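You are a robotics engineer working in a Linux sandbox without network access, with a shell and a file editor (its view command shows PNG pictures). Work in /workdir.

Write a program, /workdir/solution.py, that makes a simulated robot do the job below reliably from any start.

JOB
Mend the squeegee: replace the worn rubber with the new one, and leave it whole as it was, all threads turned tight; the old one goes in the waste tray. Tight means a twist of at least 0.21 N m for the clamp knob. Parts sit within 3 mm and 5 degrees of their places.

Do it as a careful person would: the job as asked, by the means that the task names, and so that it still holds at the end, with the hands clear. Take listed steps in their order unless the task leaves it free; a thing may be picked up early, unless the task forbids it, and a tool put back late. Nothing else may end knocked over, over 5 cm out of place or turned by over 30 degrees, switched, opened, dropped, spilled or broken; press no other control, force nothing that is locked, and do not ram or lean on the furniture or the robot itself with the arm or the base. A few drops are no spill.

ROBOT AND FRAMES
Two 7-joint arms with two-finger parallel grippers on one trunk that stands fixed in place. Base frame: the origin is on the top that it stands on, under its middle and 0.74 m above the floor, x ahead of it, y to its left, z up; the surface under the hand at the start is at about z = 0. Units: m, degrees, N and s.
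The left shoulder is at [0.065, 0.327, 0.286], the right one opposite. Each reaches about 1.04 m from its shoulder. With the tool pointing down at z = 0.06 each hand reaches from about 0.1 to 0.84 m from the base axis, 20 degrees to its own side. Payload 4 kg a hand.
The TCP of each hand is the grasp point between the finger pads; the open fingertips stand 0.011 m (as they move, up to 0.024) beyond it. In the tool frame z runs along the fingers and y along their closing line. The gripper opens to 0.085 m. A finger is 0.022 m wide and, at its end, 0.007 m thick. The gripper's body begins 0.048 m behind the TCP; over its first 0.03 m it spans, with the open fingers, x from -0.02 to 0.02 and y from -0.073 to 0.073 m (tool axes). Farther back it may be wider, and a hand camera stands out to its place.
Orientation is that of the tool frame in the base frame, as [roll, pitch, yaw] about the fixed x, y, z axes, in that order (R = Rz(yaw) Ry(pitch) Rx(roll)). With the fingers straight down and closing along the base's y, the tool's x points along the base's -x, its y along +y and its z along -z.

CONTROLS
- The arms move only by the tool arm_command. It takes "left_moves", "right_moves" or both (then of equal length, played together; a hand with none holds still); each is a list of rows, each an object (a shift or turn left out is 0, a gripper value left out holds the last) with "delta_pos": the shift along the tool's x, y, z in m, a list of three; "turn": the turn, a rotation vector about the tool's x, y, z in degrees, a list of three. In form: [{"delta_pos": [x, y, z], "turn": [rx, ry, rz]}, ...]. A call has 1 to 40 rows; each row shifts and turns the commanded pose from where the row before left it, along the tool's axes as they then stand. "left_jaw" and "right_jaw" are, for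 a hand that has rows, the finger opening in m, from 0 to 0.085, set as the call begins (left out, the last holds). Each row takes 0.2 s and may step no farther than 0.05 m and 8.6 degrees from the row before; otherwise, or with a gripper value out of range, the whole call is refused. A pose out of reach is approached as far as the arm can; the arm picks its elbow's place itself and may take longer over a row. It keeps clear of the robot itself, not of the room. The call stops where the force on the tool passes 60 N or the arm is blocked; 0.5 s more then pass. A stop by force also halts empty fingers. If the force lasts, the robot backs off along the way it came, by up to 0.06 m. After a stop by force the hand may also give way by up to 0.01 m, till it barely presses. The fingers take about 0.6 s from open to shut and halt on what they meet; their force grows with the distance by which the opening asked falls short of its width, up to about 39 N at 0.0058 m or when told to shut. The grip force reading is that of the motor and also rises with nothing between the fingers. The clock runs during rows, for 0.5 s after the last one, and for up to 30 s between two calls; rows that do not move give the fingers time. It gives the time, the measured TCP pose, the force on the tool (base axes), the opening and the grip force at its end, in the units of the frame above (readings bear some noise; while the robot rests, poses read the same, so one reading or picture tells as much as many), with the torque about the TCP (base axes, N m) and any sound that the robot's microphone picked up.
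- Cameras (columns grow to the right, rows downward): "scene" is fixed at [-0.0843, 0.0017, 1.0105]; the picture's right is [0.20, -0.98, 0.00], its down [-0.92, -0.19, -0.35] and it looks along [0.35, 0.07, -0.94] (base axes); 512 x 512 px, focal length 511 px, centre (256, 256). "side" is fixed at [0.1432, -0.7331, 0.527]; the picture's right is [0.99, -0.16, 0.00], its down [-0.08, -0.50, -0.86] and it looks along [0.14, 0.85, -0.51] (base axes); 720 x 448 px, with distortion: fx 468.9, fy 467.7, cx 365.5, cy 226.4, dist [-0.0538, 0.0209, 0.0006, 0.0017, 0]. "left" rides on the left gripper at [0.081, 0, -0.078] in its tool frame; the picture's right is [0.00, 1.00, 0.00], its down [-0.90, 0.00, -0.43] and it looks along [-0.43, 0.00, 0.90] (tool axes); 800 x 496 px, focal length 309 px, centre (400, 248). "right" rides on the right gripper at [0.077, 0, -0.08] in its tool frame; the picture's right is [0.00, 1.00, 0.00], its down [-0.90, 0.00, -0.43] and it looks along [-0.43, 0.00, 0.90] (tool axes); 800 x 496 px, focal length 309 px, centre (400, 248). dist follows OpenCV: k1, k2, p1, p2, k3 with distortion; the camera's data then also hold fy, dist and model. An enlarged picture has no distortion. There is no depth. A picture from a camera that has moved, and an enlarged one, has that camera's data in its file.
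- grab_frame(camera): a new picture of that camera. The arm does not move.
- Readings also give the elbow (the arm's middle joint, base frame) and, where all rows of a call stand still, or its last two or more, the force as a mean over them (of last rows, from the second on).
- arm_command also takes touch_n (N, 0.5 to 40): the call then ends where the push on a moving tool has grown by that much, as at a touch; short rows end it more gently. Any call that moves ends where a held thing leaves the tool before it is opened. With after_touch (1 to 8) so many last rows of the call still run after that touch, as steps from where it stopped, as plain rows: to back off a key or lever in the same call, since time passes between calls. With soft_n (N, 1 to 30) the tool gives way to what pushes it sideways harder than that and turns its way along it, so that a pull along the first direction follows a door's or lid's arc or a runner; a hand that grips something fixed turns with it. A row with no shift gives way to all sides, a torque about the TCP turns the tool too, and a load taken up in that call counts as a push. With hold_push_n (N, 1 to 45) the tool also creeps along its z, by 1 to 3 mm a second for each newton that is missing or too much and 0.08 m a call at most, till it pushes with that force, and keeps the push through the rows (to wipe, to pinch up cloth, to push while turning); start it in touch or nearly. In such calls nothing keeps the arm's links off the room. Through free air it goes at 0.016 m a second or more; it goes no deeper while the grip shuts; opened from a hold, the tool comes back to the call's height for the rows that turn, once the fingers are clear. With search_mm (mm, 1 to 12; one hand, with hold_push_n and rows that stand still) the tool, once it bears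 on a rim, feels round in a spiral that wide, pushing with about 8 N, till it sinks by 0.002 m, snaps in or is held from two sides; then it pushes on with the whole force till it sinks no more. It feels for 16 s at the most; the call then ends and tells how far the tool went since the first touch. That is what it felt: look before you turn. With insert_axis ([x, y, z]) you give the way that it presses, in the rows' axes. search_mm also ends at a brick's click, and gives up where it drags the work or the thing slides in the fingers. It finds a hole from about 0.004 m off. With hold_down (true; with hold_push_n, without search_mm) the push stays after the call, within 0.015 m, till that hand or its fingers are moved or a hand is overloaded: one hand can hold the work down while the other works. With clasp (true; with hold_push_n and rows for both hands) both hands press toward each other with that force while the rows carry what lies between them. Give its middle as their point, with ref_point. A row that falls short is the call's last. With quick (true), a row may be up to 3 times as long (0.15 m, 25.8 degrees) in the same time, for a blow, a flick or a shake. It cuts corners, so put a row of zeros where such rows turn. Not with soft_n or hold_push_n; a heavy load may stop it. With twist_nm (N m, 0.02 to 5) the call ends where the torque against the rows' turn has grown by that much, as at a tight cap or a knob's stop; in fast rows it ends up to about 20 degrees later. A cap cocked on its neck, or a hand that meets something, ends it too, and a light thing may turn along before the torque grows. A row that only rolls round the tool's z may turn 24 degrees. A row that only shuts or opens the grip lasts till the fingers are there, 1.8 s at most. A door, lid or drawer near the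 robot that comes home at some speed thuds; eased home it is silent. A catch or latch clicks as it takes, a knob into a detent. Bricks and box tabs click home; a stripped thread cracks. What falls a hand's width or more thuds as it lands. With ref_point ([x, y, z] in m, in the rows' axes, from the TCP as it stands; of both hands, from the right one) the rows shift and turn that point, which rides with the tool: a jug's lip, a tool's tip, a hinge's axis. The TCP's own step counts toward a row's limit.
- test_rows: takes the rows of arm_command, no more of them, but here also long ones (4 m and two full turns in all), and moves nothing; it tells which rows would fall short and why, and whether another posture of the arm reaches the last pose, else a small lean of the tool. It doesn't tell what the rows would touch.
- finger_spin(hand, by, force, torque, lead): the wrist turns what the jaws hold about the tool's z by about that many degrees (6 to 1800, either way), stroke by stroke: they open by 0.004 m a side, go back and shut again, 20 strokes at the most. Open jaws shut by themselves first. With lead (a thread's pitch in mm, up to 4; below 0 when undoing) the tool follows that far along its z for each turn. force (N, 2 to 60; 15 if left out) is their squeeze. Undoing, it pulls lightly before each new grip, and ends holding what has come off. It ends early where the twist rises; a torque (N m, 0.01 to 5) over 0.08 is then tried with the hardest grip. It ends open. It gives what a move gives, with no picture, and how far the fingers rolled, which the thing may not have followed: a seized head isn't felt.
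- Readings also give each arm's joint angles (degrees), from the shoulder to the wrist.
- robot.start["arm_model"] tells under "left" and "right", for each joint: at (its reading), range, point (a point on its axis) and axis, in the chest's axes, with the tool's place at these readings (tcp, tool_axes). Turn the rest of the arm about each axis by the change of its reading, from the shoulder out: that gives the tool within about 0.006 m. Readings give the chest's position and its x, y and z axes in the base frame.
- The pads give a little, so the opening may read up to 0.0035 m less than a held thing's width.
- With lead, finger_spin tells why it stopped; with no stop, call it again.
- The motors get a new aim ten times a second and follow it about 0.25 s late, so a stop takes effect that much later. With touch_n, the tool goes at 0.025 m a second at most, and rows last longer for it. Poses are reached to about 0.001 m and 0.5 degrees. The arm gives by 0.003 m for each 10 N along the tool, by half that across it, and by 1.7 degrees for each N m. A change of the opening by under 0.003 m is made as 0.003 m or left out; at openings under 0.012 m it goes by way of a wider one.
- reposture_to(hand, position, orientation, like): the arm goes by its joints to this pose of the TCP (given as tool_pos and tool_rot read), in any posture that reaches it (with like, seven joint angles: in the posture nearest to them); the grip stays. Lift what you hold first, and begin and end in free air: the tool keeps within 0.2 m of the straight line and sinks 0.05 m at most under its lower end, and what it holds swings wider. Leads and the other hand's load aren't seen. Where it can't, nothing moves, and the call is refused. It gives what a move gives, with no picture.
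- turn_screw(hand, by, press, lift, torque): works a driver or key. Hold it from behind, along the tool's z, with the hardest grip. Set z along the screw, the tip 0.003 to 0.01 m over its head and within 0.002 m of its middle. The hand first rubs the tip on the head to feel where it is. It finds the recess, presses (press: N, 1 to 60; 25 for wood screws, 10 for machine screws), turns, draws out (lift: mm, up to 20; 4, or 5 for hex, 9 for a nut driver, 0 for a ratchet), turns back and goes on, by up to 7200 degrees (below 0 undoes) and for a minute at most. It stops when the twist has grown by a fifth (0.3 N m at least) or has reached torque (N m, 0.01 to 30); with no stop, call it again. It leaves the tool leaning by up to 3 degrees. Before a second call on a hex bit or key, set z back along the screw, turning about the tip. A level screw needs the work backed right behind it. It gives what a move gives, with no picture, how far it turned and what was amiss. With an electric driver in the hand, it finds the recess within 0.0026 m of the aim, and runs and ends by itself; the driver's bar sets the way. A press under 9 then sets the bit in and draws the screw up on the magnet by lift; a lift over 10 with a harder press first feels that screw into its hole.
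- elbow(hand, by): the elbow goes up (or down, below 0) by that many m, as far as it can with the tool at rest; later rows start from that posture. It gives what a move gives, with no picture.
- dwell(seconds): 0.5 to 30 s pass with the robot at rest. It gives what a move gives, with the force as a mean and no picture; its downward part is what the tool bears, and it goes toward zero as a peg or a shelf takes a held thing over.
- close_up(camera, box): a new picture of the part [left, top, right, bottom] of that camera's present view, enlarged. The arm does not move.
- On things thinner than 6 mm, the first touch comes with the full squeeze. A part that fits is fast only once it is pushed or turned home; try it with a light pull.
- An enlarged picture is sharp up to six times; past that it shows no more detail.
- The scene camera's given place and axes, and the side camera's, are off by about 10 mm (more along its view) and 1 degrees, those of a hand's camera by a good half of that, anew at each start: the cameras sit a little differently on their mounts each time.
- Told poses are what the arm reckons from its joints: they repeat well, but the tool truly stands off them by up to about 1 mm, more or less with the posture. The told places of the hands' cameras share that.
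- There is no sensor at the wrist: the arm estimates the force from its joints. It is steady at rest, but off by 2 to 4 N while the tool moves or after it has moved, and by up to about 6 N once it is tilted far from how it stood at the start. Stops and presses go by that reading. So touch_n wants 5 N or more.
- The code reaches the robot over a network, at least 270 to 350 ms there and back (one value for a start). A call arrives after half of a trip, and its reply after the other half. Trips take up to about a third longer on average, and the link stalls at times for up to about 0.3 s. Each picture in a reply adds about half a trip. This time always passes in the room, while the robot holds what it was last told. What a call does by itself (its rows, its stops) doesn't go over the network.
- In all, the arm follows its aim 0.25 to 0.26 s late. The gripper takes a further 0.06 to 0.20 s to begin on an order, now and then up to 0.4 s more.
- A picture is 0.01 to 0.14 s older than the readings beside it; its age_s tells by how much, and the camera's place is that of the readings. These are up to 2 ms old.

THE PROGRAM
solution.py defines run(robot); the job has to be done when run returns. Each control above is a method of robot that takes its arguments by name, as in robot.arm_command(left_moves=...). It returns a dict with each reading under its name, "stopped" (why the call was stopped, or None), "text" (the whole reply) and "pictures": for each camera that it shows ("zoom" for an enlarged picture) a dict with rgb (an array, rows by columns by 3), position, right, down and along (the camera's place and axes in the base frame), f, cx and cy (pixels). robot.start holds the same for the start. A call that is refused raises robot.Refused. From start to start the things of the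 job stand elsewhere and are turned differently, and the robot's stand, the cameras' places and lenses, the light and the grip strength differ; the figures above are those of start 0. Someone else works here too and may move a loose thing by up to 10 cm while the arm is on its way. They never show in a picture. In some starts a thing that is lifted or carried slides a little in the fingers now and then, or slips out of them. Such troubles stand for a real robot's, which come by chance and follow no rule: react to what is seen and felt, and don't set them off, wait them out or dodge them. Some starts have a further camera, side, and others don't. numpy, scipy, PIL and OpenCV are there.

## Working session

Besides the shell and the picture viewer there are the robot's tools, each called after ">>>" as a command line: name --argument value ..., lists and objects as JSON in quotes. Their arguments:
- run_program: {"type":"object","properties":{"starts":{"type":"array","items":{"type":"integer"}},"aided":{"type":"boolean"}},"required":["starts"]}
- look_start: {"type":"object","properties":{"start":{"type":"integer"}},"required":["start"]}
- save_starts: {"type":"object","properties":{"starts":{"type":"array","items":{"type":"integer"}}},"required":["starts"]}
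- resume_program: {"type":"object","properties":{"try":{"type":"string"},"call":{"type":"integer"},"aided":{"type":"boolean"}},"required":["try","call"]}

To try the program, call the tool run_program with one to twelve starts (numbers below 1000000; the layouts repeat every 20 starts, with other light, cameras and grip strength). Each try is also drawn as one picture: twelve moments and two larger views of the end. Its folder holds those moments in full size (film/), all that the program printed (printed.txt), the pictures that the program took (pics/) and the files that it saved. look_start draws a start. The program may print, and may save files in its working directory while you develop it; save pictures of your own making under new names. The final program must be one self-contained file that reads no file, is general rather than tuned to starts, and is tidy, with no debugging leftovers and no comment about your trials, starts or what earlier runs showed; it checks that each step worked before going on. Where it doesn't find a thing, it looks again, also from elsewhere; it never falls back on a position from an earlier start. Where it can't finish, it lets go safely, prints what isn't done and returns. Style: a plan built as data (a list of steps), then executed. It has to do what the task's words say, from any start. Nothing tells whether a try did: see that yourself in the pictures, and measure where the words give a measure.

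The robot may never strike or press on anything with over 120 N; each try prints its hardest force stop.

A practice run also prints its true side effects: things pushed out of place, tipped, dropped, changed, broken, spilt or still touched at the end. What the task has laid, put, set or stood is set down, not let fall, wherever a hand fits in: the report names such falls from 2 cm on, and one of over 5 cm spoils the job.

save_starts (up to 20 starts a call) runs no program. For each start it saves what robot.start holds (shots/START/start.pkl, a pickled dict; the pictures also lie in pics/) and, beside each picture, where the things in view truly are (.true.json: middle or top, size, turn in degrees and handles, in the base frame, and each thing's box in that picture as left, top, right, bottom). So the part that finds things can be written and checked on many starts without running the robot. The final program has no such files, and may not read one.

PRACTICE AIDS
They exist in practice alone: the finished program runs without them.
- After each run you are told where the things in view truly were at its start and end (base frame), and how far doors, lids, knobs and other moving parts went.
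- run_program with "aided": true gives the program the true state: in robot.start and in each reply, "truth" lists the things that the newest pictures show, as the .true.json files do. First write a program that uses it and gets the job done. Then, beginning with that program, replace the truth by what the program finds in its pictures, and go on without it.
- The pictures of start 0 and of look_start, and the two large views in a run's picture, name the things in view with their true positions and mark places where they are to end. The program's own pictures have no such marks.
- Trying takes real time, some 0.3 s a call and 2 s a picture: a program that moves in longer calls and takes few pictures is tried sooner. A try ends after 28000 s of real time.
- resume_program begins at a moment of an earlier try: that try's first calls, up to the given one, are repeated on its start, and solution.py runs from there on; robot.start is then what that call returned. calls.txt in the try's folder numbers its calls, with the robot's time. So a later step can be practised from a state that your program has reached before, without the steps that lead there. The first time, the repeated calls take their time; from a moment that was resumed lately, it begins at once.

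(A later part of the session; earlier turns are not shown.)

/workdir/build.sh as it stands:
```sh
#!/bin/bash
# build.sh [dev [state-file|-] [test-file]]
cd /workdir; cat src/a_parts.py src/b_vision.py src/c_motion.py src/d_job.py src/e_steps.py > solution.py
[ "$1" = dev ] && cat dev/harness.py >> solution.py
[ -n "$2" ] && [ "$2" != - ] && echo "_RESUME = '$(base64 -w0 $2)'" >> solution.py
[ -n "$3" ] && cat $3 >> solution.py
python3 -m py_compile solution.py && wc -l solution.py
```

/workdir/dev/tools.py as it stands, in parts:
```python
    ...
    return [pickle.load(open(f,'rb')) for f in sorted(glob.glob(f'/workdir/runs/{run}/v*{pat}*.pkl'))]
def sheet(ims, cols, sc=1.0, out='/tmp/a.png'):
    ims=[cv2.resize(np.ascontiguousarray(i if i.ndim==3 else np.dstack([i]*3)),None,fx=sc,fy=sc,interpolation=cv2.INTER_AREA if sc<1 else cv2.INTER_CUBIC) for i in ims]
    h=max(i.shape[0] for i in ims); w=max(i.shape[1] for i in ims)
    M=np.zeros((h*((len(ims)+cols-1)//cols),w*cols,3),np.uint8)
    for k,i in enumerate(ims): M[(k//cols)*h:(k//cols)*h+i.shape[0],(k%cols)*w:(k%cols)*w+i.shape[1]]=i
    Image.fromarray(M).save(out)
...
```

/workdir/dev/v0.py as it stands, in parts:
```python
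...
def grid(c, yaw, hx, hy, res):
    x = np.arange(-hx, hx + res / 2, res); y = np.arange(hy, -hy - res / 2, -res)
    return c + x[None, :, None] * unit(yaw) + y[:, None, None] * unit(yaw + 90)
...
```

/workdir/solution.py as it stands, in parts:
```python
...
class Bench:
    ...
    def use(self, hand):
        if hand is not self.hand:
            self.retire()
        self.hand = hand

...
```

```bash
cd /workdir && awk '/#567\]/,0' runs/014_start3/log.txt | grep -vE "settle|touch$|rolls|stud |lower \[.{3,12} 2[0-9]\.[0-9]\]" | grep -vE "in hand.*clamp bar at \[36" | cut -c1-220 | tail -95
```

```text
[1054 #598] ##    the clamp bar did not go into its seat
[1054 #599]   choose left cost 2.0 ([365.0, 98.0, 91.0], 90, 0, 0) ([241.0, 99.0, 32.0], 90, 0, 0)
[1059 #602]   in hand w=0.0141 [ 10.8  -0.5 -26.7] [-180.3   -0.2   -0.3] clamp bar at [242.7 107.4  22.3] ypr -89.8 0.0 0.2 ERR [ 1.6 -0.6 -0.2] 0.2 tilt 1
[1066 #605]   lower [-0.  -0.3  5. ] [ 0.2 -0.1 -0.1] [53, 31, 1, 135, 1, 14, 37]
[1069 #608]   sight clamp bar at [242.7 106.3   5. ] ypr -89.9 0.0 0.0 ERR [ 1.7 -0.7 -0.5] 0.1 tilt 0
[1072 #610]   state 9 seat
[1072 #611]   choose left cost 0.1 ([243.0, 98.0, 31.0], 90, 0, 0) ([366.0, 101.0, 60.0], 90, 0, 0)
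[1081 #620]   holder [371.9 108.9   0. ] -90.07 [([0.371, 0.11, 0.032], -90.0)]
[1084 #623]   sight clamp bar at [242.5 106.4   5. ] ypr -89.9 0.0 0.0 ERR [ 1.5 -0.6 -0.5] 0.1 tilt 0
[1088 #625]   lower [ 1.   0.1 -0.3] [-0.1 -0.1 -0.1] [51, 31, -1, 134, 2, 14, 36]
[1090 #627]   in hand w=0.0141 [ 10.2  -0.3 -25.7] [-180.2   -0.3   -0. ] clamp bar at [244.5 106.7   5.1] ypr -90.2 -0.2 0.1 ERR [ 1.5 -0.3 -0.4] -0.2 tilt 0
[1151 #665] ##    the clamp bar did not go into its seat
[1151 #666]   choose left cost 2.0 ([365.0, 99.0, 91.0], 91, 0, 0) ([241.0, 99.0, 31.0], 90, 0, 0)
[1156 #669]   in hand w=0.0141 [ 10.2  -0.5 -25.4] [-180.4   -0.1   -0.1] clamp bar at [243.  107.5  22.3] ypr -90.2 -0.1 -0.2 ERR [ 2.  -0.5 -0.2] -0.2 tilt 0
[1163 #672]   lower [-0.7  0.3  4.9] [ 0.3 -0.1 -0.3] [51, 31, -1, 135, 4, 14, 33]
[1166 #675]   sight clamp bar at [242.1 106.6   5. ] ypr -89.8 0.0 0.0 ERR [ 1.1 -0.4 -0.5] 0.2 tilt 0
[1169 #677]   state 9 seat
[1169 #678]   choose left cost 0.1 ([242.0, 99.0, 31.0], 90, 0, 0) ([366.0, 101.0, 60.0], 90, 0, 0)
[1177 #687]   holder [371.8 108.8   0. ] -90.10 [([0.371, 0.11, 0.032], -90.0)]
[1181 #690]   sight clamp bar at [242.3 107.    5. ] ypr -89.7 0.0 0.0 ERR [ 1.3 -0.  -0.5] 0.3 tilt 0
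[1185 #692]   lower [ 0.8 -0.9 -0.3] [-0.2 -0.3  0. ] [50, 32, -2, 134, 6, 14, 32]
[1186 #694]   in hand w=0.0141 [ 10.9  -0.4 -25.8] [-180.2   -0.4   -0. ] clamp bar at [244.6 107.1   5. ] ypr -90.1 -0.2 0.0 ERR [ 1.6  0.1 -0.5] -0.1 tilt 0
[1247 #733] ##    the clamp bar did not go into its seat
[1247 #734]   choose left cost 2.0 ([365.0, 98.0, 90.0], 90, 0, 0) ([241.0, 98.0, 31.0], 90, 0, 0)
[1252 #737]   in hand w=0.0141 [ 10.9  -0.5 -25.6] [-180.3   -0.5   -0.4] clamp bar at [242.8 106.9  21.8] ypr -90.0 -0.1 -0.0 ERR [ 1.8 -0.1  0.3] -0.0 tilt 1
[1259 #740]   lower [-0.6  0.   4.4] [-0.   0.   0.1] [50, 31, -3, 135, 8, 14, 29]
[1262 #743]   sight clamp bar at [241.6 106.9   5. ] ypr -90.1 0.0 0.0 ERR [ 1.6 -0.1 -0.5] -0.1 tilt 0
[1266 #745]   state 9 seat
[1266 #746]   choose left cost 0.1 ([242.0, 99.0, 31.0], 90, 0, 0) ([366.0, 101.0, 60.0], 90, 0, 0)
[1274 #755]   holder [371.8 108.8   0. ] -90.05 [([0.371, 0.109, 0.032], -90.0)]
[1277 #758]   sight clamp bar at [242.  106.9   5. ] ypr -90.1 0.0 0.0 ERR [ 2.  -0.1 -0.5] -0.1 tilt 0
[1281 #760]   lower [0.8 0.2 0.4] [-0.1 -0.4 -0.1] [49, 31, -4, 134, 8, 15, 30]
[1283 #762]   in hand w=0.0141 [ 10.8  -0.3 -26.2] [-180.1   -0.5   -0. ] clamp bar at [244.2 107.2   5.1] ypr -90.2 -0.2 0.1 ERR [ 2.2  0.2 -0.4] -0.2 tilt 0
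[1288 #764]   > arm_command stopped in row 9 (left hand): the held thing left the tool; the commanded pose is now the measured one
[1288 #764] ##    what the hand held has slipped out
[1290 #767]   sight clamp bar at [326.8 106.1  34.5] ypr -90.1 0.0 0.0 ERR [1.8 0.1 0. ] -0.1 tilt 0
[1290 #767]   state 9 seat
[1290 #768]   choose left cost 0.0 ([327.0, 98.0, 60.0], 90, 0, 0) ([366.0, 101.0, 60.0], 90, 0, 0)
[1293 #770]   sight clamp bar at [326.9 105.5  34.5] ypr -90.1 0.0 0.0 ERR [ 1.9 -0.5  0. ] -0.1 tilt 0
[1297 #772]   lower [ 0.2 -0.3 -0.8] [-0.  -0.1  0.3] [36, 31, -7, 122, 7, 28, 42]
[1298 #774]   in hand w=0.0141 [ 10.8  -0.4 -25.7] [-180.2   -0.2   -0.1] clamp bar at [328.1 105.8  34.4] ypr -90.2 -0.1 -0.3 ERR [ 1.1 -0.2 -0.1] -0.2 tilt 0
[1358 #812] ##    the clamp bar did not go into its seat
[1358 #813]   choose left cost 2.0 ([365.0, 98.0, 90.0], 90, 0, -1) ([241.0, 98.0, 31.0], 90, 0, 0)
[1362 #816]   in hand w=0.0141 [ 10.9  -0.5 -25.5] [-180.3   -0.4   -0.3] clamp bar at [242.8 107.3  22.8] ypr -90.0 0.2 -0.5 ERR [1.9 0.2 0.3] -0.0 tilt 0
[1370 #819]   lower [ 0.1 -0.8  4.3] [-0.1  0.1  0. ] [49, 32, -4, 134, 11, 14, 26]
[1373 #822]   sight clamp bar at [242.1 106.2   5. ] ypr -90.1 0.0 0.0 ERR [ 1.1 -0.8 -0.5] -0.1 tilt 0
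[1376 #824]   state 9 seat
[1376 #825]   choose left cost 0.1 ([242.0, 98.0, 31.0], 90, 0, 0) ([366.0, 101.0, 60.0], 90, 0, 0)
[1384 #834]   holder [371.7 108.7   0. ] -90.17 [([0.371, 0.109, 0.032], -90.0)]
[1388 #837]   sight clamp bar at [242.4 106.4   5. ] ypr -90.2 0.0 0.0 ERR [ 1.4 -0.6 -0.5] -0.2 tilt 0
[1392 #839]   lower [-0.3 -0.1 -0.4] [-0.  -0.2 -0.2] [48, 32, -5, 135, 12, 14, 26]
[1393 #841]   in hand w=0.0141 [ 10.2  -0.3 -25.7] [-180.2   -0.3   -0.1] clamp bar at [243.7 106.7   5. ] ypr -90.4 -0.2 0.2 ERR [ 1.7 -0.3 -0.5] -0.4 tilt 0
[1443 #872]   lower [ 0.3 -0.8 26. ] [ 0.1  0.2 -0.2] [28, 30, -12, 116, 11, 34, 42]
[1453 #879] ##    the clamp bar did not go into its seat
[1453 #880]   choose left cost 2.0 ([364.0, 99.0, 90.0], 90, 0, 0) ([241.0, 99.0, 33.0], 90, 0, 0)
[1458 #883]   in hand w=0.0141 [  9.3  -0.2 -28.8] [-180.1    4.9   -0. ] clamp bar at [242.9 106.9  20.7] ypr -90.3 4.7 -0.3 ERR [ 2.  -1.5  6.2] -0.3 tilt 1
[1466 #887]   lower [ 0.3 -0.1  9.5] [-0.2  0.1  0.2] [39, 30, -11, 138, 13, 10, 29]
[1469 #890]   sight clamp bar at [242.9 108.8   5. ] ypr -90.5 0.0 0.0 ERR [ 1.9 -0.2 -0.5] -0.5 tilt 0
[1472 #892]   state 9 seat
[1472 #893]   choose left cost 0.1 ([243.0, 101.0, 31.0], 90, 0, 0) ([366.0, 101.0, 60.0], 90, 0, 0)
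[1480 #902]   holder [371.7 108.6   0. ] -90.29 [([0.371, 0.109, 0.032], -90.0)]
[1484 #905]   sight clamp bar at [242.8 108.3   5. ] ypr -90.5 0.0 0.0 ERR [ 1.8 -0.7 -0.5] -0.5 tilt 0
[1488 #907]   lower [ 0.7 -0.9 -0.4] [0.3 0.1 0.2] [43, 32, -11, 134, 22, 15, 17]
[1489 #909]   in hand w=0.0141 [ 11.6  -0.4 -25.9] [-180.2    0.    -0.1] clamp bar at [245.2 108.6   4.9] ypr -90.4 -0.3 -0.2 ERR [ 1.2 -0.3 -0.6] -0.4 tilt 0
[1549 #947] ##    the clamp bar did not go into its seat
[1549 #948]   choose left cost 2.0 ([364.0, 97.0, 89.0], 90, 0, 0) ([241.0, 98.0, 31.0], 90, 0, 0)
[1554 #951]   in hand w=0.0141 [ 11.6  -0.5 -25.7] [-180.3   -0.1   -0.4] clamp bar at [243.  107.7  22.7] ypr -90.5 -0.3 -0.4 ERR [ 2.  -0.3  0.2] -0.5 tilt 0
[1561 #954]   lower [-0.   0.3  4.4] [ 0.3  0.2 -0. ] [45, 32, -10, 135, 22, 14, 15]
[1564 #957]   sight clamp bar at [242.2 106.8   5. ] ypr -90.0 0.0 0.0 ERR [ 1.2 -0.2 -0.5] 0.0 tilt 0
[1568 #959]   state 9 seat
[1568 #960]   choose left cost 0.1 ([242.0, 99.0, 31.0], 90, 0, 0) ([366.0, 101.0, 60.0], 90, 0, 0)
[1576 #969]   holder [371.5 108.5   0. ] -90.24 [([0.371, 0.109, 0.032], -90.0)]
[1580 #972]   sight clamp bar at [242.7 106.8   5. ] ypr -90.0 0.0 0.0 ERR [ 1.7 -0.2 -0.5] 0.0 tilt 0
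[1583 #974]   lower [ 0.2  0.6 -0.1] [ 0.3 -0.2 -0.1] [43, 32, -11, 134, 23, 15, 14]
[1585 #976]   in hand w=0.0141 [  9.6  -0.3 -26.5] [-180.2    0.    -0.1] clamp bar at [243.8 106.6   5.2] ypr -89.9 -0.2 0.1 ERR [ 1.8 -0.4 -0.3] 0.1 tilt 0
[1644 #1014] ##    the clamp bar did not go into its seat
[1644 #1015]   choose left cost 2.0 ([364.0, 99.0, 90.0], 90, 0, 0) ([241.0, 50.0, 32.0], 90, 0, 0)
[1649 #1018]   in hand w=0.0141 [  9.6  -0.5 -26.5] [-180.3    0.1   -0.1] clamp bar at [242.4  57.3  22.3] ypr -90.1 -0.1 -0.1 ERR [ 1.4 -0.6 -0.2] -0.1 tilt 0
[1656 #1021]   lower [-0.   0.2  4.2] [0.1 0.1 0.1] [46, 34, -14, 127, 23, 20, 10]
[1659 #1024]   sight clamp bar at [242.1  56.7   5. ] ypr -90.2 0.0 0.0 ERR [ 1.1 -0.3 -0.5] -0.2 tilt 0
[1663 #1026]   state 9 seat
[1663 #1027]   choose left cost 0.0 ([242.0, 49.0, 31.0], 90, 0, 0) ([366.0, 101.0, 60.0], 90, 0, 0)
[1671 #1036]   holder [371.7 108.4   0. ] -90.00 [([0.371, 0.109, 0.032], -90.0)]
[1675 #1039]   sight clamp bar at [242.2  56.9   5. ] ypr -90.1 0.0 0.0 ERR [ 1.2 -0.1 -0.5] -0.1 tilt 0
[1679 #1041]   lower [0.3 0.6 0. ] [ 0.   0.1 -0.3] [46, 34, -14, 127, 24, 20, 9]
[1680 #1043]   in hand w=0.0141 [ 10.1  -0.3 -26.1] [-180.2    0.1   -0.1] clamp bar at [244.   57.1   5. ] ypr -90.3 -0.2 0.3 ERR [ 1.   0.2 -0.5] -0.3 tilt 0
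[1685 #1045]   > arm_command stopped in row 11 (left hand): the held thing left the tool; the commanded pose is now the measured one
[1685 #1045] ##    what the hand held has slipped out
[1688 #1048]   spot clamp bar NONE
[1688 #1048]   sight clamp bar NONE
[1691 #1051]   spot clamp bar at [191.2 163.8   5. ] ypr -179.8 -0.0 -0.0 ASKEW ERR [ 1.2 -1.2 -0.5] 0.2 tilt 0
[1691 #1051]   state 9 retire
[1700 #1055]   retired left [-49, 2, 26, 95, 0, 84, 60]
[1700 #1055] ## Not done: put the clamp bar back; put the first knob on; turn the first knob tight; put the second knob on; turn the second knob tight; take the hands clear
```

View /workdir/runs/014_start3/film.png

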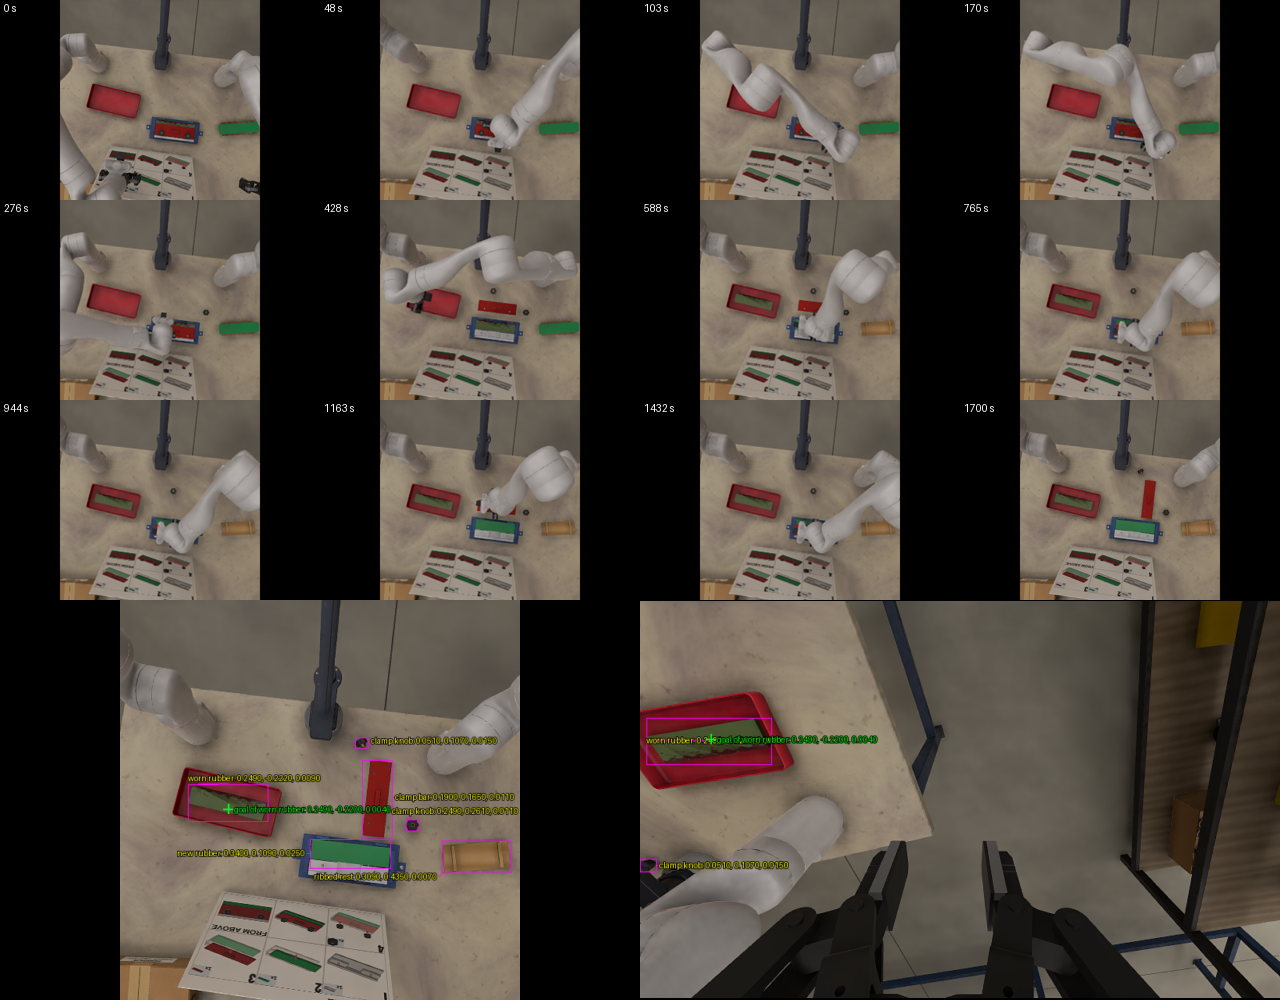

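```bash
cd /workdir && ./build.sh dev
```

```text
1546 solution.py
```

>>> run_program --starts '[3,14,5,9]' --aided true

```text
start 3: the program ran to its end; ended at 1030 s after 540 calls; force stops 0; side effects: none; picture: runs/019_start3/film.png
truly, at the start (base frame, m): new rubber middle [0.308, 0.435, 0.019], turned -79.0 degrees; clamp bar middle [0.364, 0.11, 0.04], turned -90.0 degrees; clamp knob middle [0.378, 0.176, 0.045], turned -90.0 degrees; clamp knob middle [0.378, 0.044, 0.045], turned -90.0 degrees; worn rubber middle [0.34, 0.11, 0.025], turned -90.0 degrees; waste top [0.249, -0.219, 0.004], turned -96.0 degrees; squeegee leaflet middle [0.576, 0.003, 0.133], turned -91.0 degrees; squeegee holder middle [0.37, 0.11, 0.032], turned -90.0 degrees; ribbed rest middle [0.308, 0.435, 0.007], turned -79.0 degrees; carton middle [0.72, -0.35, 0.04], turned -85.0 degrees; waste tray middle [0.249, -0.219, 0.015], turned -96.0 degrees
truly, at the end (base frame, m): new rubber middle [0.34, 0.11, 0.025], turned -90.0 degrees; clamp bar middle [0.364, 0.111, 0.04], turned -90.0 degrees; clamp knob middle [0.378, 0.176, 0.045], turned 6.0 degrees; clamp knob middle [0.378, 0.044, 0.045], turned -8.0 degrees; worn rubber middle [0.249, -0.22, 0.009], turned -97.0 degrees; waste top [0.249, -0.22, 0.004], turned -96.0 degrees; ribbed rest middle [0.308, 0.435, 0.007], turned -79.0 degrees
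[427 s, step 6]    what the hand held has slipped out
[1030 s, step 14] The squeegee is mended.
real 1420 robot 1029.5

start 14: the program ran to its end; ended at 1064 s after 547 calls; force stops 0; side effects: none; picture: runs/019_start14/film.png
truly, at the start (base frame, m): new rubber middle [0.262, 0.215, 0.019], turned -80.0 degrees; clamp bar middle [0.214, -0.04, 0.04], turned -90.0 degrees; clamp knob middle [0.228, 0.026, 0.045], turned -90.0 degrees; clamp knob middle [0.228, -0.106, 0.045], turned -90.0 degrees; worn rubber middle [0.19, -0.04, 0.025], turned -90.0 degrees; waste top [0.244, -0.355, 0.004], turned -89.0 degrees; carton middle [0.57, -0.5, 0.04], turned -85.0 degrees; squeegee leaflet middle [0.454, -0.063, 0.133], turned -91.0 degrees; squeegee holder middle [0.22, -0.04, 0.032], turned -90.0 degrees; ribbed rest middle [0.262, 0.215, 0.007], turned -80.0 degrees; waste tray middle [0.244, -0.355, 0.015], turned -89.0 degrees
truly, at the end (base frame, m): new rubber middle [0.19, -0.04, 0.025], turned -90.0 degrees; clamp bar middle [0.214, -0.041, 0.04], turned -90.0 degrees; clamp knob middle [0.228, 0.026, 0.045], turned 1.0 degrees; clamp knob middle [0.228, -0.106, 0.045], turned -3.0 degrees; worn rubber middle [0.244, -0.355, 0.009], turned -89.0 degrees; waste top [0.244, -0.355, 0.004], turned -89.0 degrees
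[1064 s, step 14] The squeegee is mended.
real 1464 robot 1063.5

start 5: the program ran to its end; ended at 979 s after 514 calls; force stops 0; side effects: none; picture: runs/019_start5/film.png
truly, at the start (base frame, m): new rubber middle [0.333, 0.325, 0.019], turned -112.0 degrees; clamp bar middle [0.364, 0.01, 0.04], turned -90.0 degrees; clamp knob middle [0.378, 0.076, 0.045], turned -90.0 degrees; clamp knob middle [0.378, -0.056, 0.045], turned -90.0 degrees; worn rubber middle [0.34, 0.01, 0.025], turned -90.0 degrees; waste top [0.275, -0.326, 0.004], turned -109.0 degrees; squeegee holder middle [0.37, 0.01, 0.032], turned -90.0 degrees; ribbed rest middle [0.333, 0.325, 0.007], turned -112.0 degrees; squeegee leaflet middle [0.658, 0.008, 0.133], turned -109.0 degrees; waste tray middle [0.275, -0.326, 0.015], turned -109.0 degrees
truly, at the end (base frame, m): new rubber middle [0.34, 0.009, 0.025], turned -91.0 degrees; clamp bar middle [0.364, 0.01, 0.04], turned -90.0 degrees; clamp knob middle [0.378, 0.075, 0.045], turned -5.0 degrees; clamp knob middle [0.378, -0.057, 0.045], turned -11.0 degrees; worn rubber middle [0.274, -0.327, 0.009], turned -109.0 degrees; waste top [0.274, -0.326, 0.004], turned -109.0 degrees
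[979 s, step 14] The squeegee is mended.
real 1358 robot 979.2

start 9: the program ran to its end; ended at 1016 s after 545 calls; force stops 0; side effects: none; picture: runs/019_start9/film.png
truly, at the start (base frame, m): new rubber middle [0.277, 0.278, 0.019], turned -104.0 degrees; clamp bar middle [0.364, 0.01, 0.04], turned -90.0 degrees; clamp knob middle [0.378, 0.076, 0.045], turned -90.0 degrees; clamp knob middle [0.378, -0.056, 0.045], turned -90.0 degrees; worn rubber middle [0.34, 0.01, 0.025], turned -90.0 degrees; waste top [0.258, -0.278, 0.004], turned -79.0 degrees; squeegee leaflet middle [0.573, 0.073, 0.133], turned -97.0 degrees; squeegee holder middle [0.37, 0.01, 0.032], turned -90.0 degrees; waste tray middle [0.258, -0.278, 0.015], turned -79.0 degrees; carton middle [0.72, -0.45, 0.04], turned -85.0 degrees; ribbed rest middle [0.277, 0.278, 0.007], turned -104.0 degrees
truly, at the end (base frame, m): new rubber middle [0.34, 0.011, 0.025], turned -90.0 degrees; clamp bar middle [0.363, 0.011, 0.04], turned -91.0 degrees; clamp knob middle [0.378, 0.077, 0.045], turned -13.0 degrees; clamp knob middle [0.378, -0.055, 0.045], turned -3.0 degrees; worn rubber middle [0.258, -0.278, 0.009], turned -79.0 degrees; waste top [0.258, -0.279, 0.004], turned -79.0 degrees
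[570 s, step 9]    the clamp bar does not lie as expected
[1016 s, step 14] The squeegee is mended.
real 1402 robot 1016.1
```

```bash
cd /workdir; for s in 3 14 5 9; do echo == $s; grep -E "cal |holder|stud|##   |sank|first touch" runs/019_start$s/log.txt | cut -c1-330; grep "rolls" runs/019_start$s/log.txt | tail -2 | awk '{s=""; for(i=NF-44;i<=NF;i++) s=s" "$i; print s}' | sed -E 's/:[0-9.]+:(-?[0-9.]+|None)/ \1|/g; s/\.0\|/|/g' | cut -c1-900; done
```

```text
== 3
[110 #63]   cal [369.7 109.7   0. ] -90.16 [([0.37, 0.11, 0.032], -90.0)] [('right', array([-2.5, -3.1, -3.3,  8.7, -4.5, -6.8]), array([-0.3,  0.6,  0. ])), ('left', array([-7.2, -9.7, -8.9, -1.9, -6.7,  1. ]), array([0., 0., 0.]))] [-11.7   2.9   0. ]
[427 #190] ##    what the hand held has slipped out
[530 #252] ## 8. lay the new rubber in the holder
[572 #280]   stud None
[576 #284]   stud [378.1 175.3  49. ] [ 0.2 -0.4  0. ]
[581 #288]   stud [378.4  43.1  49. ] [ 0.8 -0.6  0. ]
[581 #288]   holder [370.2 109.2   0. ] -89.89 [([0.37, 0.109, 0.032], -90.0)]
[635 #320]   stud [377.9 175.   48. ] [-0.2 -0.2  0. ]
[818 #420]   stud [377.8  43.4  48. ] [-0.6  0.2  0. ]
 -120 30.8|:38.0 -120:-0.22 -82| -120:-0.04 158| -120:-0.07 38| -120 29.6|:-82.0 -120 30.8|:158.0 -120:-0.06 38| -120:-0.14 -82| -120:-0.22 158| -120 30.8|:38.0 -120:-0.03 -82| -120:-0.03 158| -120 30.8|:38.0 -120:-0.12 -82| -120:-0.07 158| -6:-0.26 153| -6:-0.17 146| -6:-0.14 140| -6:-0.09 134| -6 30.8|:128.0 -6:-0.12 122| -6:-0.03 116| -6 30.8|:110.0 -6 30.8|:104.0 -6 30.8|:98.0 -1.5 30.8|:97.0 -6 30.8|:91.0 -6:-0.09 85| -6:-0.08 79| -6:-0.02 73| -6:-0.04 67| -6:-0.03 61| -6:-0.03 55| -6 30.8|:49.0 -6:-0.04 43| -6:-0.08 37| -6 30|:31.0 -6:-0.03 25| -6 30|:19.0 -6 30|:13.0 -1.5 30|:12.0 -1.5 30|:10.0 -1.5 30|:9.0 -1.5 30|:7.0 -1.5 30|:6.0
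 -6:-0.06 129| -6 30.8|:124.0 -6:-0.10 117| -6 30.8|:112.0 -6:-0.07 105| -6:-0.17 99| -6:-0.04 94| -6:-0.01 88| -6 30.8|:82.0 -6 30.8|:75.0 -6 30.8|:69.0 -1.5 30.8|:68.0 -1.5 30.8|:66.0 -1.5 30.8|:65.0 -1.5 30.8|:63.0 -1.5 30.8|:62.0 -1.5 30.8|:60.0 -1.5 30.8|:59.0 -1.5 30.8|:58.0 -1.5 30.8|:56.0 -1.5 30.8|:55.0 -1.5 30.8|:53.0 -1.5 30.8|:51.0 -1.5 30.8|:50.0 -1.5 30.8|:48.0 -1.5 30.8|:47.0 -1.5 30.8|:45.0 -1.5 30.8|:44.0 -1.5 30.8|:43.0 -1.5 30.8|:41.0 -1.5 30.8|:39.0 -1.5 30|:38.0 -1.5 30|:36.0 -6 30|:30.0 -6 30|:24.0 -6 30|:18.0 -6 30|:12.0 -6 30|:6.0 -6 30|:1.0 -1.5 30|:-1.0 -1.5 30|:-2.0 -1.5 30|:-4.0 -1.5 30|:-5.0 -1.5 30|:-6.0 -1.5 30|:-8.0
== 14
[114 #65]   cal [220.5 -40.7   0. ] -89.94 [([0.22, -0.04, 0.032], -90.0)] [('right', array([ 1.6, -3.9, -3.9,  0.5, -0. , -4.5]), array([0., 0., 0.])), ('left', array([ 1.6, 11.9,  2.8,  6.5, -2. , -2.9]), array([-0.7,  1.4,  0. ]))] [-3.  -2.7  0. ]
[539 #251] ## 8. lay the new rubber in the holder
[620 #295]   stud [229.4  24.6  49. ] [ 1.  -0.7  0. ]
[622 #298]   stud [ 229.2 -107.1   49. ] [ 0.7 -0.4  0. ]
[622 #298]   holder [221.3 -41.2   0. ] -90.06 [([0.221, -0.041, 0.032], -90.0)]
[677 #331]   stud [229.4  24.4  48. ] [-0.  -0.4  0. ]
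[864 #437]   stud [ 228.2 -107.2   48. ] [-1. -0.  0.]
 -120:-0.03 39| -120 29.5|:-82.0 -120:-0.08 158| -120:-0.08 38| -120 29.5|:-83.0 -120:-0.11 157| -120:-0.03 37| -120:-0.11 -83| -120 30.8|:158.0 -6 30.8|:152.0 -6:-0.06 146| -6:-0.09 140| -6:-0.10 134| -6 30.8|:128.0 -6 30.8|:122.0 -6:-0.08 116| -6 30.8|:110.0 -6 30.8|:104.0 -6 30.8|:98.0 -6:-0.04 92| -6:-0.07 86| -6:-0.01 80| -6 30.8|:74.0 -6 30.8|:68.0 -6 30.8|:62.0 -6 30.8|:56.0 -6 30.8|:50.0 -6 30.8|:44.0 -6 30.8|:38.0 -6 29.5|:32.0 -6 29.5|:26.0 -1.5 29.5|:25.0 -1.5 29.5|:23.0 -1.5 29.5|:22.0 -6 29.5|:16.0 -1.5 29.5|:14.0 -1.5 29.5|:13.0 -1.5 29.5|:11.0 -1.5 29.5|:10.0 -1.5 29.5|:8.0 -1.5 29.5|:7.0 -1.5 29.5|:6.0 -1.5 29.5|:4.0 -1.5 29.5|:3.0 -1.5 29.5|:1.0
 -120:-0.03 156| -120 30.8|:36.0 -120:-0.04 -85| -120 30.8|:155.0 -120:-0.06 34| -120:-0.06 -86| -120:-0.08 154| -6:-0.03 148| -6:-0.06 142| -6:-0.11 136| -6 30.8|:130.0 -6:-0.03 124| -6 30.8|:118.0 -6 30.8|:112.0 -6:-0.03 106| -6 30.8|:100.0 -6 30.8|:94.0 -6 30.8|:88.0 -6:-0.01 82| -6:-0.04 76| -6 30.8|:69.0 -6:-0.04 63| -6 30.4|:57.0 -6:-0.03 51| -6 30.4|:45.0 -6:-0.06 39| -6 30.4|:33.0 -6 30|:27.0 -6 30|:22.0 -6 29.5|:17.0 -1.5 29.5|:16.0 -1.5 29.5|:14.0 -1.5 29.5|:13.0 -1.5 29.5|:12.0 -1.5 29.5|:11.0 -1.5 29.5|:9.0 -1.5 29.5|:8.0 -1.5 29.5|:7.0 -1.5 29.5|:6.0 -1.5 29.5|:4.0 -1.5 29.5|:3.0 -1.5 29.5|:2.0 -1.5 29.5|:0.0 -1.5 29.5|:-1.0 -1.5 29.5|:-2.0
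== 5
[108 #66]   cal [370.6   9.5   0. ] -90.29 [([0.37, 0.01, 0.032], -90.0)] [('right', array([  5.5, -10. ,  -6.3,  -3.9,   1.6,  -3. ]), array([-0.5,  0.4,  0. ])), ('left', array([ 1. ,  6.6,  0.6,  3.4, -1.7, -0.5]), array([0., 0., 0.]))] [-7.  7.  0.]
[494 #238] ## 8. lay the new rubber in the holder
[537 #266]   stud None
[541 #270]   stud [378.8  74.8  49. ] [-0.2 -0.7  0. ]
[545 #274]   stud [378.4 -57.1  49. ] [ 0.1 -0.5  0. ]
[545 #274]   holder [370.6   8.9   0. ] -90.18 [([0.37, 0.009, 0.032], -90.0)]
[601 #307]   stud [379.2  74.9  48. ] [ 0.4 -0.   0. ]
[787 #410]   stud [378.4 -56.7  48. ] [0.  0.4 0. ]
 -120 30.9|:35.0 -120 29.6|:-86.0 -120:-0.10 154| -120 30.9|:34.0 -120 29.6|:-86.0 -120 30.9|:153.0 -120:-0.09 33| -120 29.9|:-87.0 -120 30.9|:153.0 -120:-0.06 32| -120 29.9|:-87.0 -120:-0.02 153| -6:-0.11 147| -6:-0.10 141| -6:-0.12 135| -6:-0.08 129| -6 30.3|:123.0 -6 30.3|:117.0 -6 30.3|:111.0 -6 30.3|:105.0 -6 30.3|:99.0 -6 30.3|:93.0 -6 30.3|:87.0 -6 30.3|:81.0 -1.5 30.3|:80.0 -6 30.3|:74.0 -6 30.3|:68.0 -6 30.3|:62.0 -6 30.3|:56.0 -6 30.3|:50.0 -6 30.3|:44.0 -6:-0.02 38| -6:-0.03 32| -6 29.9|:26.0 -6 29.9|:20.0 -6 29.9|:15.0 -6 29.6|:9.0 -6 29.6|:4.0 -1.5 29.6|:3.0 -1.5 29.6|:2.0 -1.5 29.6|:0.0 -1.5 29.6|:-1.0 -1.5 29.6|:-2.0 -1.5 29.6|:-4.0 -1.5 29.6|:-5.0
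 -120:-0.02 -87| -120 30.9|:154.0 -120 30.3|:33.0 -120:-0.15 -87| -120:-0.09 153| -120 30.3|:33.0 -120:-0.05 -87| -120:-0.10 154| -120:-0.01 33| -120:-0.06 -87| -120:-0.02 153| -6:-0.14 147| -6:-0.08 141| -6:-0.05 135| -6:-0.13 129| -6:-0.15 123| -6:-0.10 117| -6 30.3|:111.0 -6:-0.02 105| -6 30.3|:99.0 -6 30.3|:93.0 -6 30.3|:87.0 -6:-0.07 81| -6:-0.13 75| -6:-0.13 69| -6:-0.06 63| -6:-0.10 57| -6:-0.05 51| -6:-0.04 45| -6:-0.09 39| -6:-0.04 33| -6:-0.04 27| -6:-0.10 21| -6 29.9|:16.0 -6 29.9|:10.0 -6 29.6|:5.0 -1.5 29.6|:4.0 -6 29.6|:-2.0 -1.5 29.6|:-3.0 -1.5 29.6|:-4.0 -1.5 29.6|:-6.0 -1.5 29.6|:-7.0 -1.5 29.6|:-8.0 -1.5 29.6|:-9.0 -1.5 29.6|:-11.0
== 9
[108 #66]   cal [370.1   9.9   0. ] -90.65 [([0.37, 0.01, 0.032], -90.0)] [('right', array([-5.8,  3.3,  3. ,  2. ,  2.2,  4.7]), array([-0.2,  0.4,  0. ])), ('left', array([  1.6,   1.8,  -0.5,  -2.5,   0.8, -10.4]), array([0., 0., 0.]))] [4.  3.7 0. ]
[502 #237] ## 8. lay the new rubber in the holder
[563 #273]   stud [378.2  75.6  49. ] [-0.6 -0.2  0. ]
[565 #276]   stud [378.1 -56.7  49. ] [ 0.8 -0.4  0. ]
[565 #276]   holder [370.2   9.5   0. ] -90.03 [([0.37, 0.009, 0.032], -90.0)]
[570 #280] ##    the clamp bar does not lie as expected
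[578 #287]   stud [378.3  75.7  49. ] [0.1 0.2 0. ]
[580 #290]   stud [378.2 -56.6  49. ] [ 0.1 -0.1  0. ]
[580 #290]   holder [370.2   9.5   0. ] -90.03 [([0.37, 0.009, 0.032], -90.0)]
[618 #314]   stud [377.9  75.3  48. ] [-0.4 -0.2  0. ]
[821 #437]   stud [377.6 -56.1  48. ] [-0.6  0.4  0. ]
 -6 30.8|:100.0 -6 30.8|:93.0 -6:-0.07 87| -6:-0.02 81| -6 30.8|:76.0 -6 30.8|:70.0 -6 30.8|:64.0 -6 30.8|:58.0 -6 30.8|:52.0 -6 30.8|:46.0 -6 30.8|:40.0 -6 30.8|:34.0 -6 30.8|:28.0 -6 30.8|:22.0 -1.5 30.8|:21.0 -1.5 30.8|:20.0 -1.5 30.8|:18.0 -1.5 30.8|:17.0 -1.5 30.8|:15.0 -1.5 30.8|:14.0 -1.5 30.8|:12.0 -1.5 30.8|:11.0 -1.5 30.8|:9.0 -1.5 30.8|:8.0 -1.5 30.8|:7.0 -1.5 30.8|:5.0 -1.5 30.8|:4.0 -1.5 30.8|:3.0 -1.5 30.8|:2.0 -1.5 30.8|:2.0 -1.5 30.8|:1.0 -1.5 30.8|:1.0 -1.5 30.8|:1.0 -1.5 30.8|:0.0 -1.5 30.8|:0.0 -1.5 30.8|:0.0 -1.5 30.8|:-1.0 -1.5 30.8|:-1.0 -1.5 30.8|:-1.0 -6 30.4|:-1.0 -6 29.6|:-1.0 -6 29.6|:-6.0 -6 29.6|:-11.0 -1.5 29.6|:-12.0 -1.5 29.6|:-13.0
 -120 30.8|:157.0 -120 30.8|:36.0 -120:-0.02 -84| -120:-0.03 156| -120 30.8|:35.0 -120 29.6|:-84.0 -120 30.8|:156.0 -6 30.8|:150.0 -6 30.8|:144.0 -6 30.8|:138.0 -6 30.8|:132.0 -6 30.8|:126.0 -6 30.8|:120.0 -6 30.8|:114.0 -6 30.8|:108.0 -6 30.8|:102.0 -6 30.8|:96.0 -6 30.8|:90.0 -6 30.8|:84.0 -6 30.8|:78.0 -6 30.8|:72.0 -6:-0.06 66| -6 30.8|:60.0 -6:-0.03 54| -6 30.8|:47.0 -6:-0.06 41| -6:-0.05 36| -6 29.6|:30.0 -6 29.6|:24.0 -6 29.6|:18.0 -1.5 29.6|:16.0 -1.5 29.6|:15.0 -1.5:-0.06 14| -1.5 29.6|:12.0 -1.5 29.6|:11.0 -1.5 29.6|:10.0 -1.5 29.6|:8.0 -1.5 29.6|:7.0 -1.5 29.6|:6.0 -1.5 29.6|:5.0 -1.5 29.6|:3.0 -1.5 29.6|:2.0 -1.5 29.6|:0.0 -1.5 29.6|:-1.0 -1.5 29.6|:-2.0
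```

View /workdir/runs/019_start9/film.png

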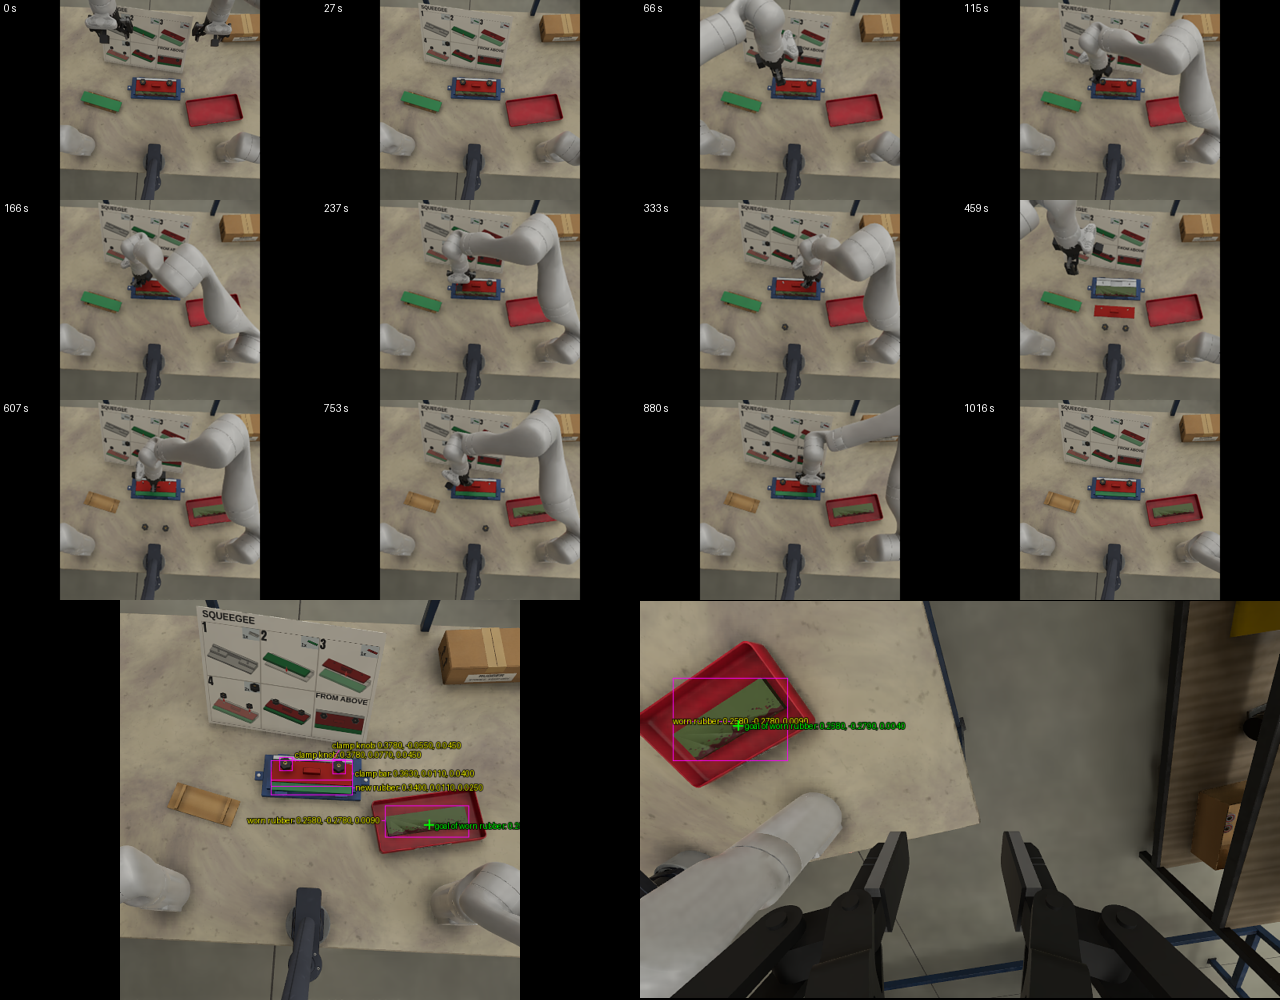

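```bash
cd /workdir && cat > dev/t11.py <<'EOF'
import re,sys,glob,numpy as np
import matplotlib; matplotlib.use('Agg'); import matplotlib.pyplot as plt
runs=sys.argv[1:]; S=[]
for r in runs:
    for l in open(f'/workdir/runs/{r}/log.txt'):
        if ' rolls ' in l and '-6:' in l:
            it=[x.split(':') for x in l.split('rolls ')[1].split()]
            idle=[float(x[1]) for x in it if x[0]=='-120']
            it=[x for x in it if x[0]!='-120']
            S.append((r,np.cumsum([-float(x[0]) for x in it]),[float(x[1]) for x in it],[float(x[3]) if x[3]!='None' else np.nan for x in it],np.median(idle) if idle else 0,[float(x[2]) for x in it]))
n=len(S); c=4; fig,ax=plt.subplots((n+c-1)//c,c,figsize=(16,3.2*((n+c-1)//c)),squeeze=False)
for a,(r,ang,tw,yaw,idle,w) in zip(ax.ravel(),S):
    a.plot(ang,tw,'.-'); a.axhline(idle,color='g'); a.set_title(f'{r} end yaw {yaw[-1]}'); a.grid(); a.set_ylim(-.3,.8)
    y=np.array(yaw); a.plot(ang,(ang+np.unwrap(y,period=360)-y[0]-ang[0])/30,'r')
plt.tight_layout(); plt.savefig('/tmp/a.png',dpi=80)
EOF
python3 dev/t11.py 019_start3 019_start14 019_start5 019_start9
```

```text
Traceback (most recent call last):
  File "/workdir/dev/t11.py", line 2, in <module>
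    import matplotlib; matplotlib.use('Agg'); import matplotlib.pyplot as plt
    ^^^^^^^^^^^^^^^^^
ModuleNotFoundError: No module named 'matplotlib'
```

View /tmp/a.png

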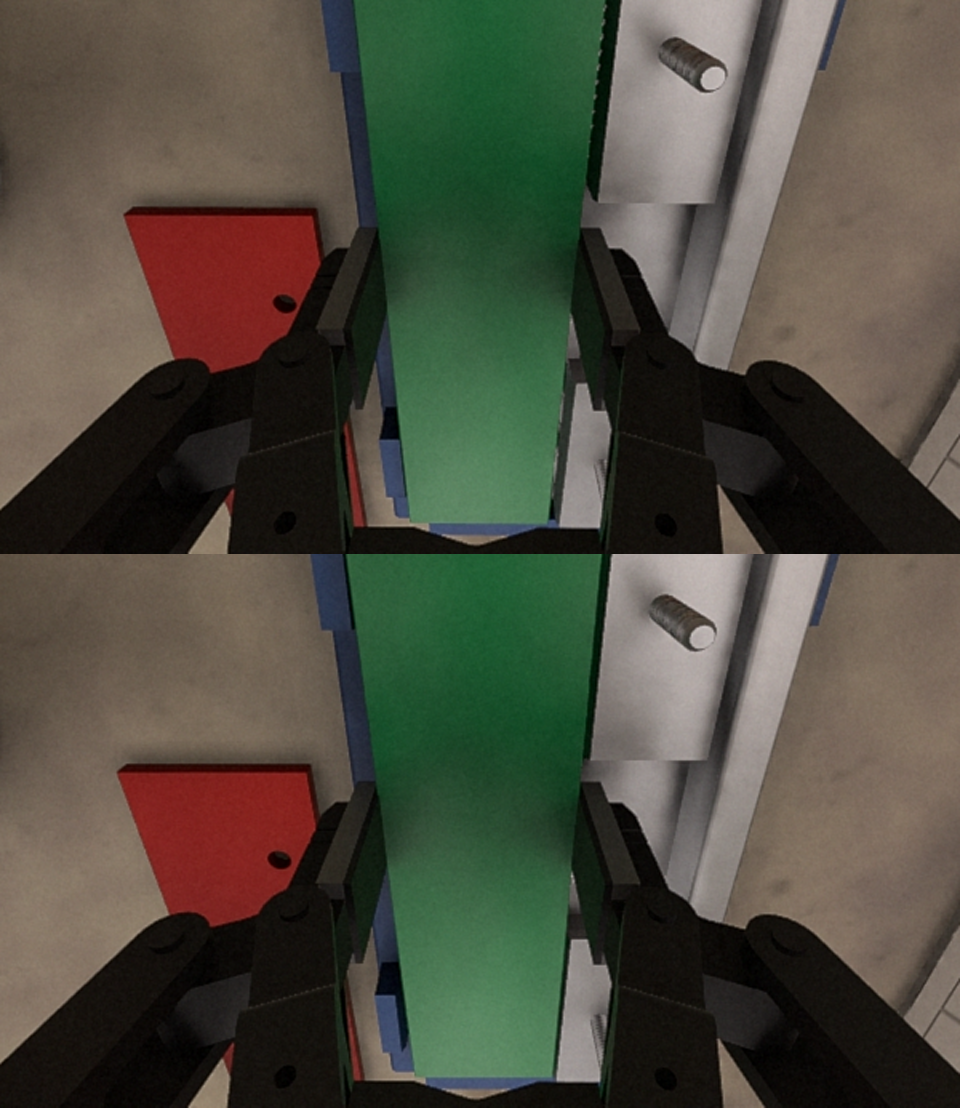

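```bash
cd /workdir && cat > dev/t11.py <<'EOF'
import re,sys,glob,numpy as np,cv2
from tools import sheet
runs=sys.argv[1:]; ims=[]
for r in runs:
    for l in open(f'/workdir/runs/{r}/log.txt'):
        if ' rolls ' in l and '-6:' in l:
            it=[x.split(':') for x in l.split('rolls ')[1].split()]
            idle=[float(x[1]) for x in it if x[0]=='-120']; idle=np.median(idle) if idle else 0
            it=[x for x in it if x[0]!='-120']
            ang=np.cumsum([-float(x[0]) for x in it]); tw=np.array([float(x[1]) for x in it]); y=np.array([float(x[3]) if x[3]!='None' else 0 for x in it])
            im=np.full((300,400,3),255,np.uint8); X=lambda a:int(10+a*1.8); Y=lambda t:int(230-t*270)
            for t in np.arange(-.2,.81,.1): cv2.line(im,(0,Y(t)),(400,Y(t)),(225,)*3)
            for a in range(0,241,30): cv2.line(im,(X(a),0),(X(a),300),(225,)*3)
            cv2.line(im,(0,Y(0)),(400,Y(0)),(0,0,0)); cv2.line(im,(0,Y(idle)),(400,Y(idle)),(0,160,0))
            for a,t in zip(ang,tw): cv2.circle(im,(X(a),Y(t)),2,(0,0,255),-1)
            if y.any():
                lag=(ang+np.unwrap(y,period=360)-y[0]-ang[0])/30
                cv2.polylines(im,[np.array([(X(a),Y(t)) for a,t in zip(ang,lag)])],False,(255,0,0))
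            cv2.putText(im,f'{r} yaw {y[-1]}',(5,15),0,.5,(0,0,0)); ims.append(im)
sheet(ims,4)
EOF
cd dev; python3 t11.py 019_start3 019_start14 019_start5 019_start9 014_start11 014_start12
```

```text
(no output)
```

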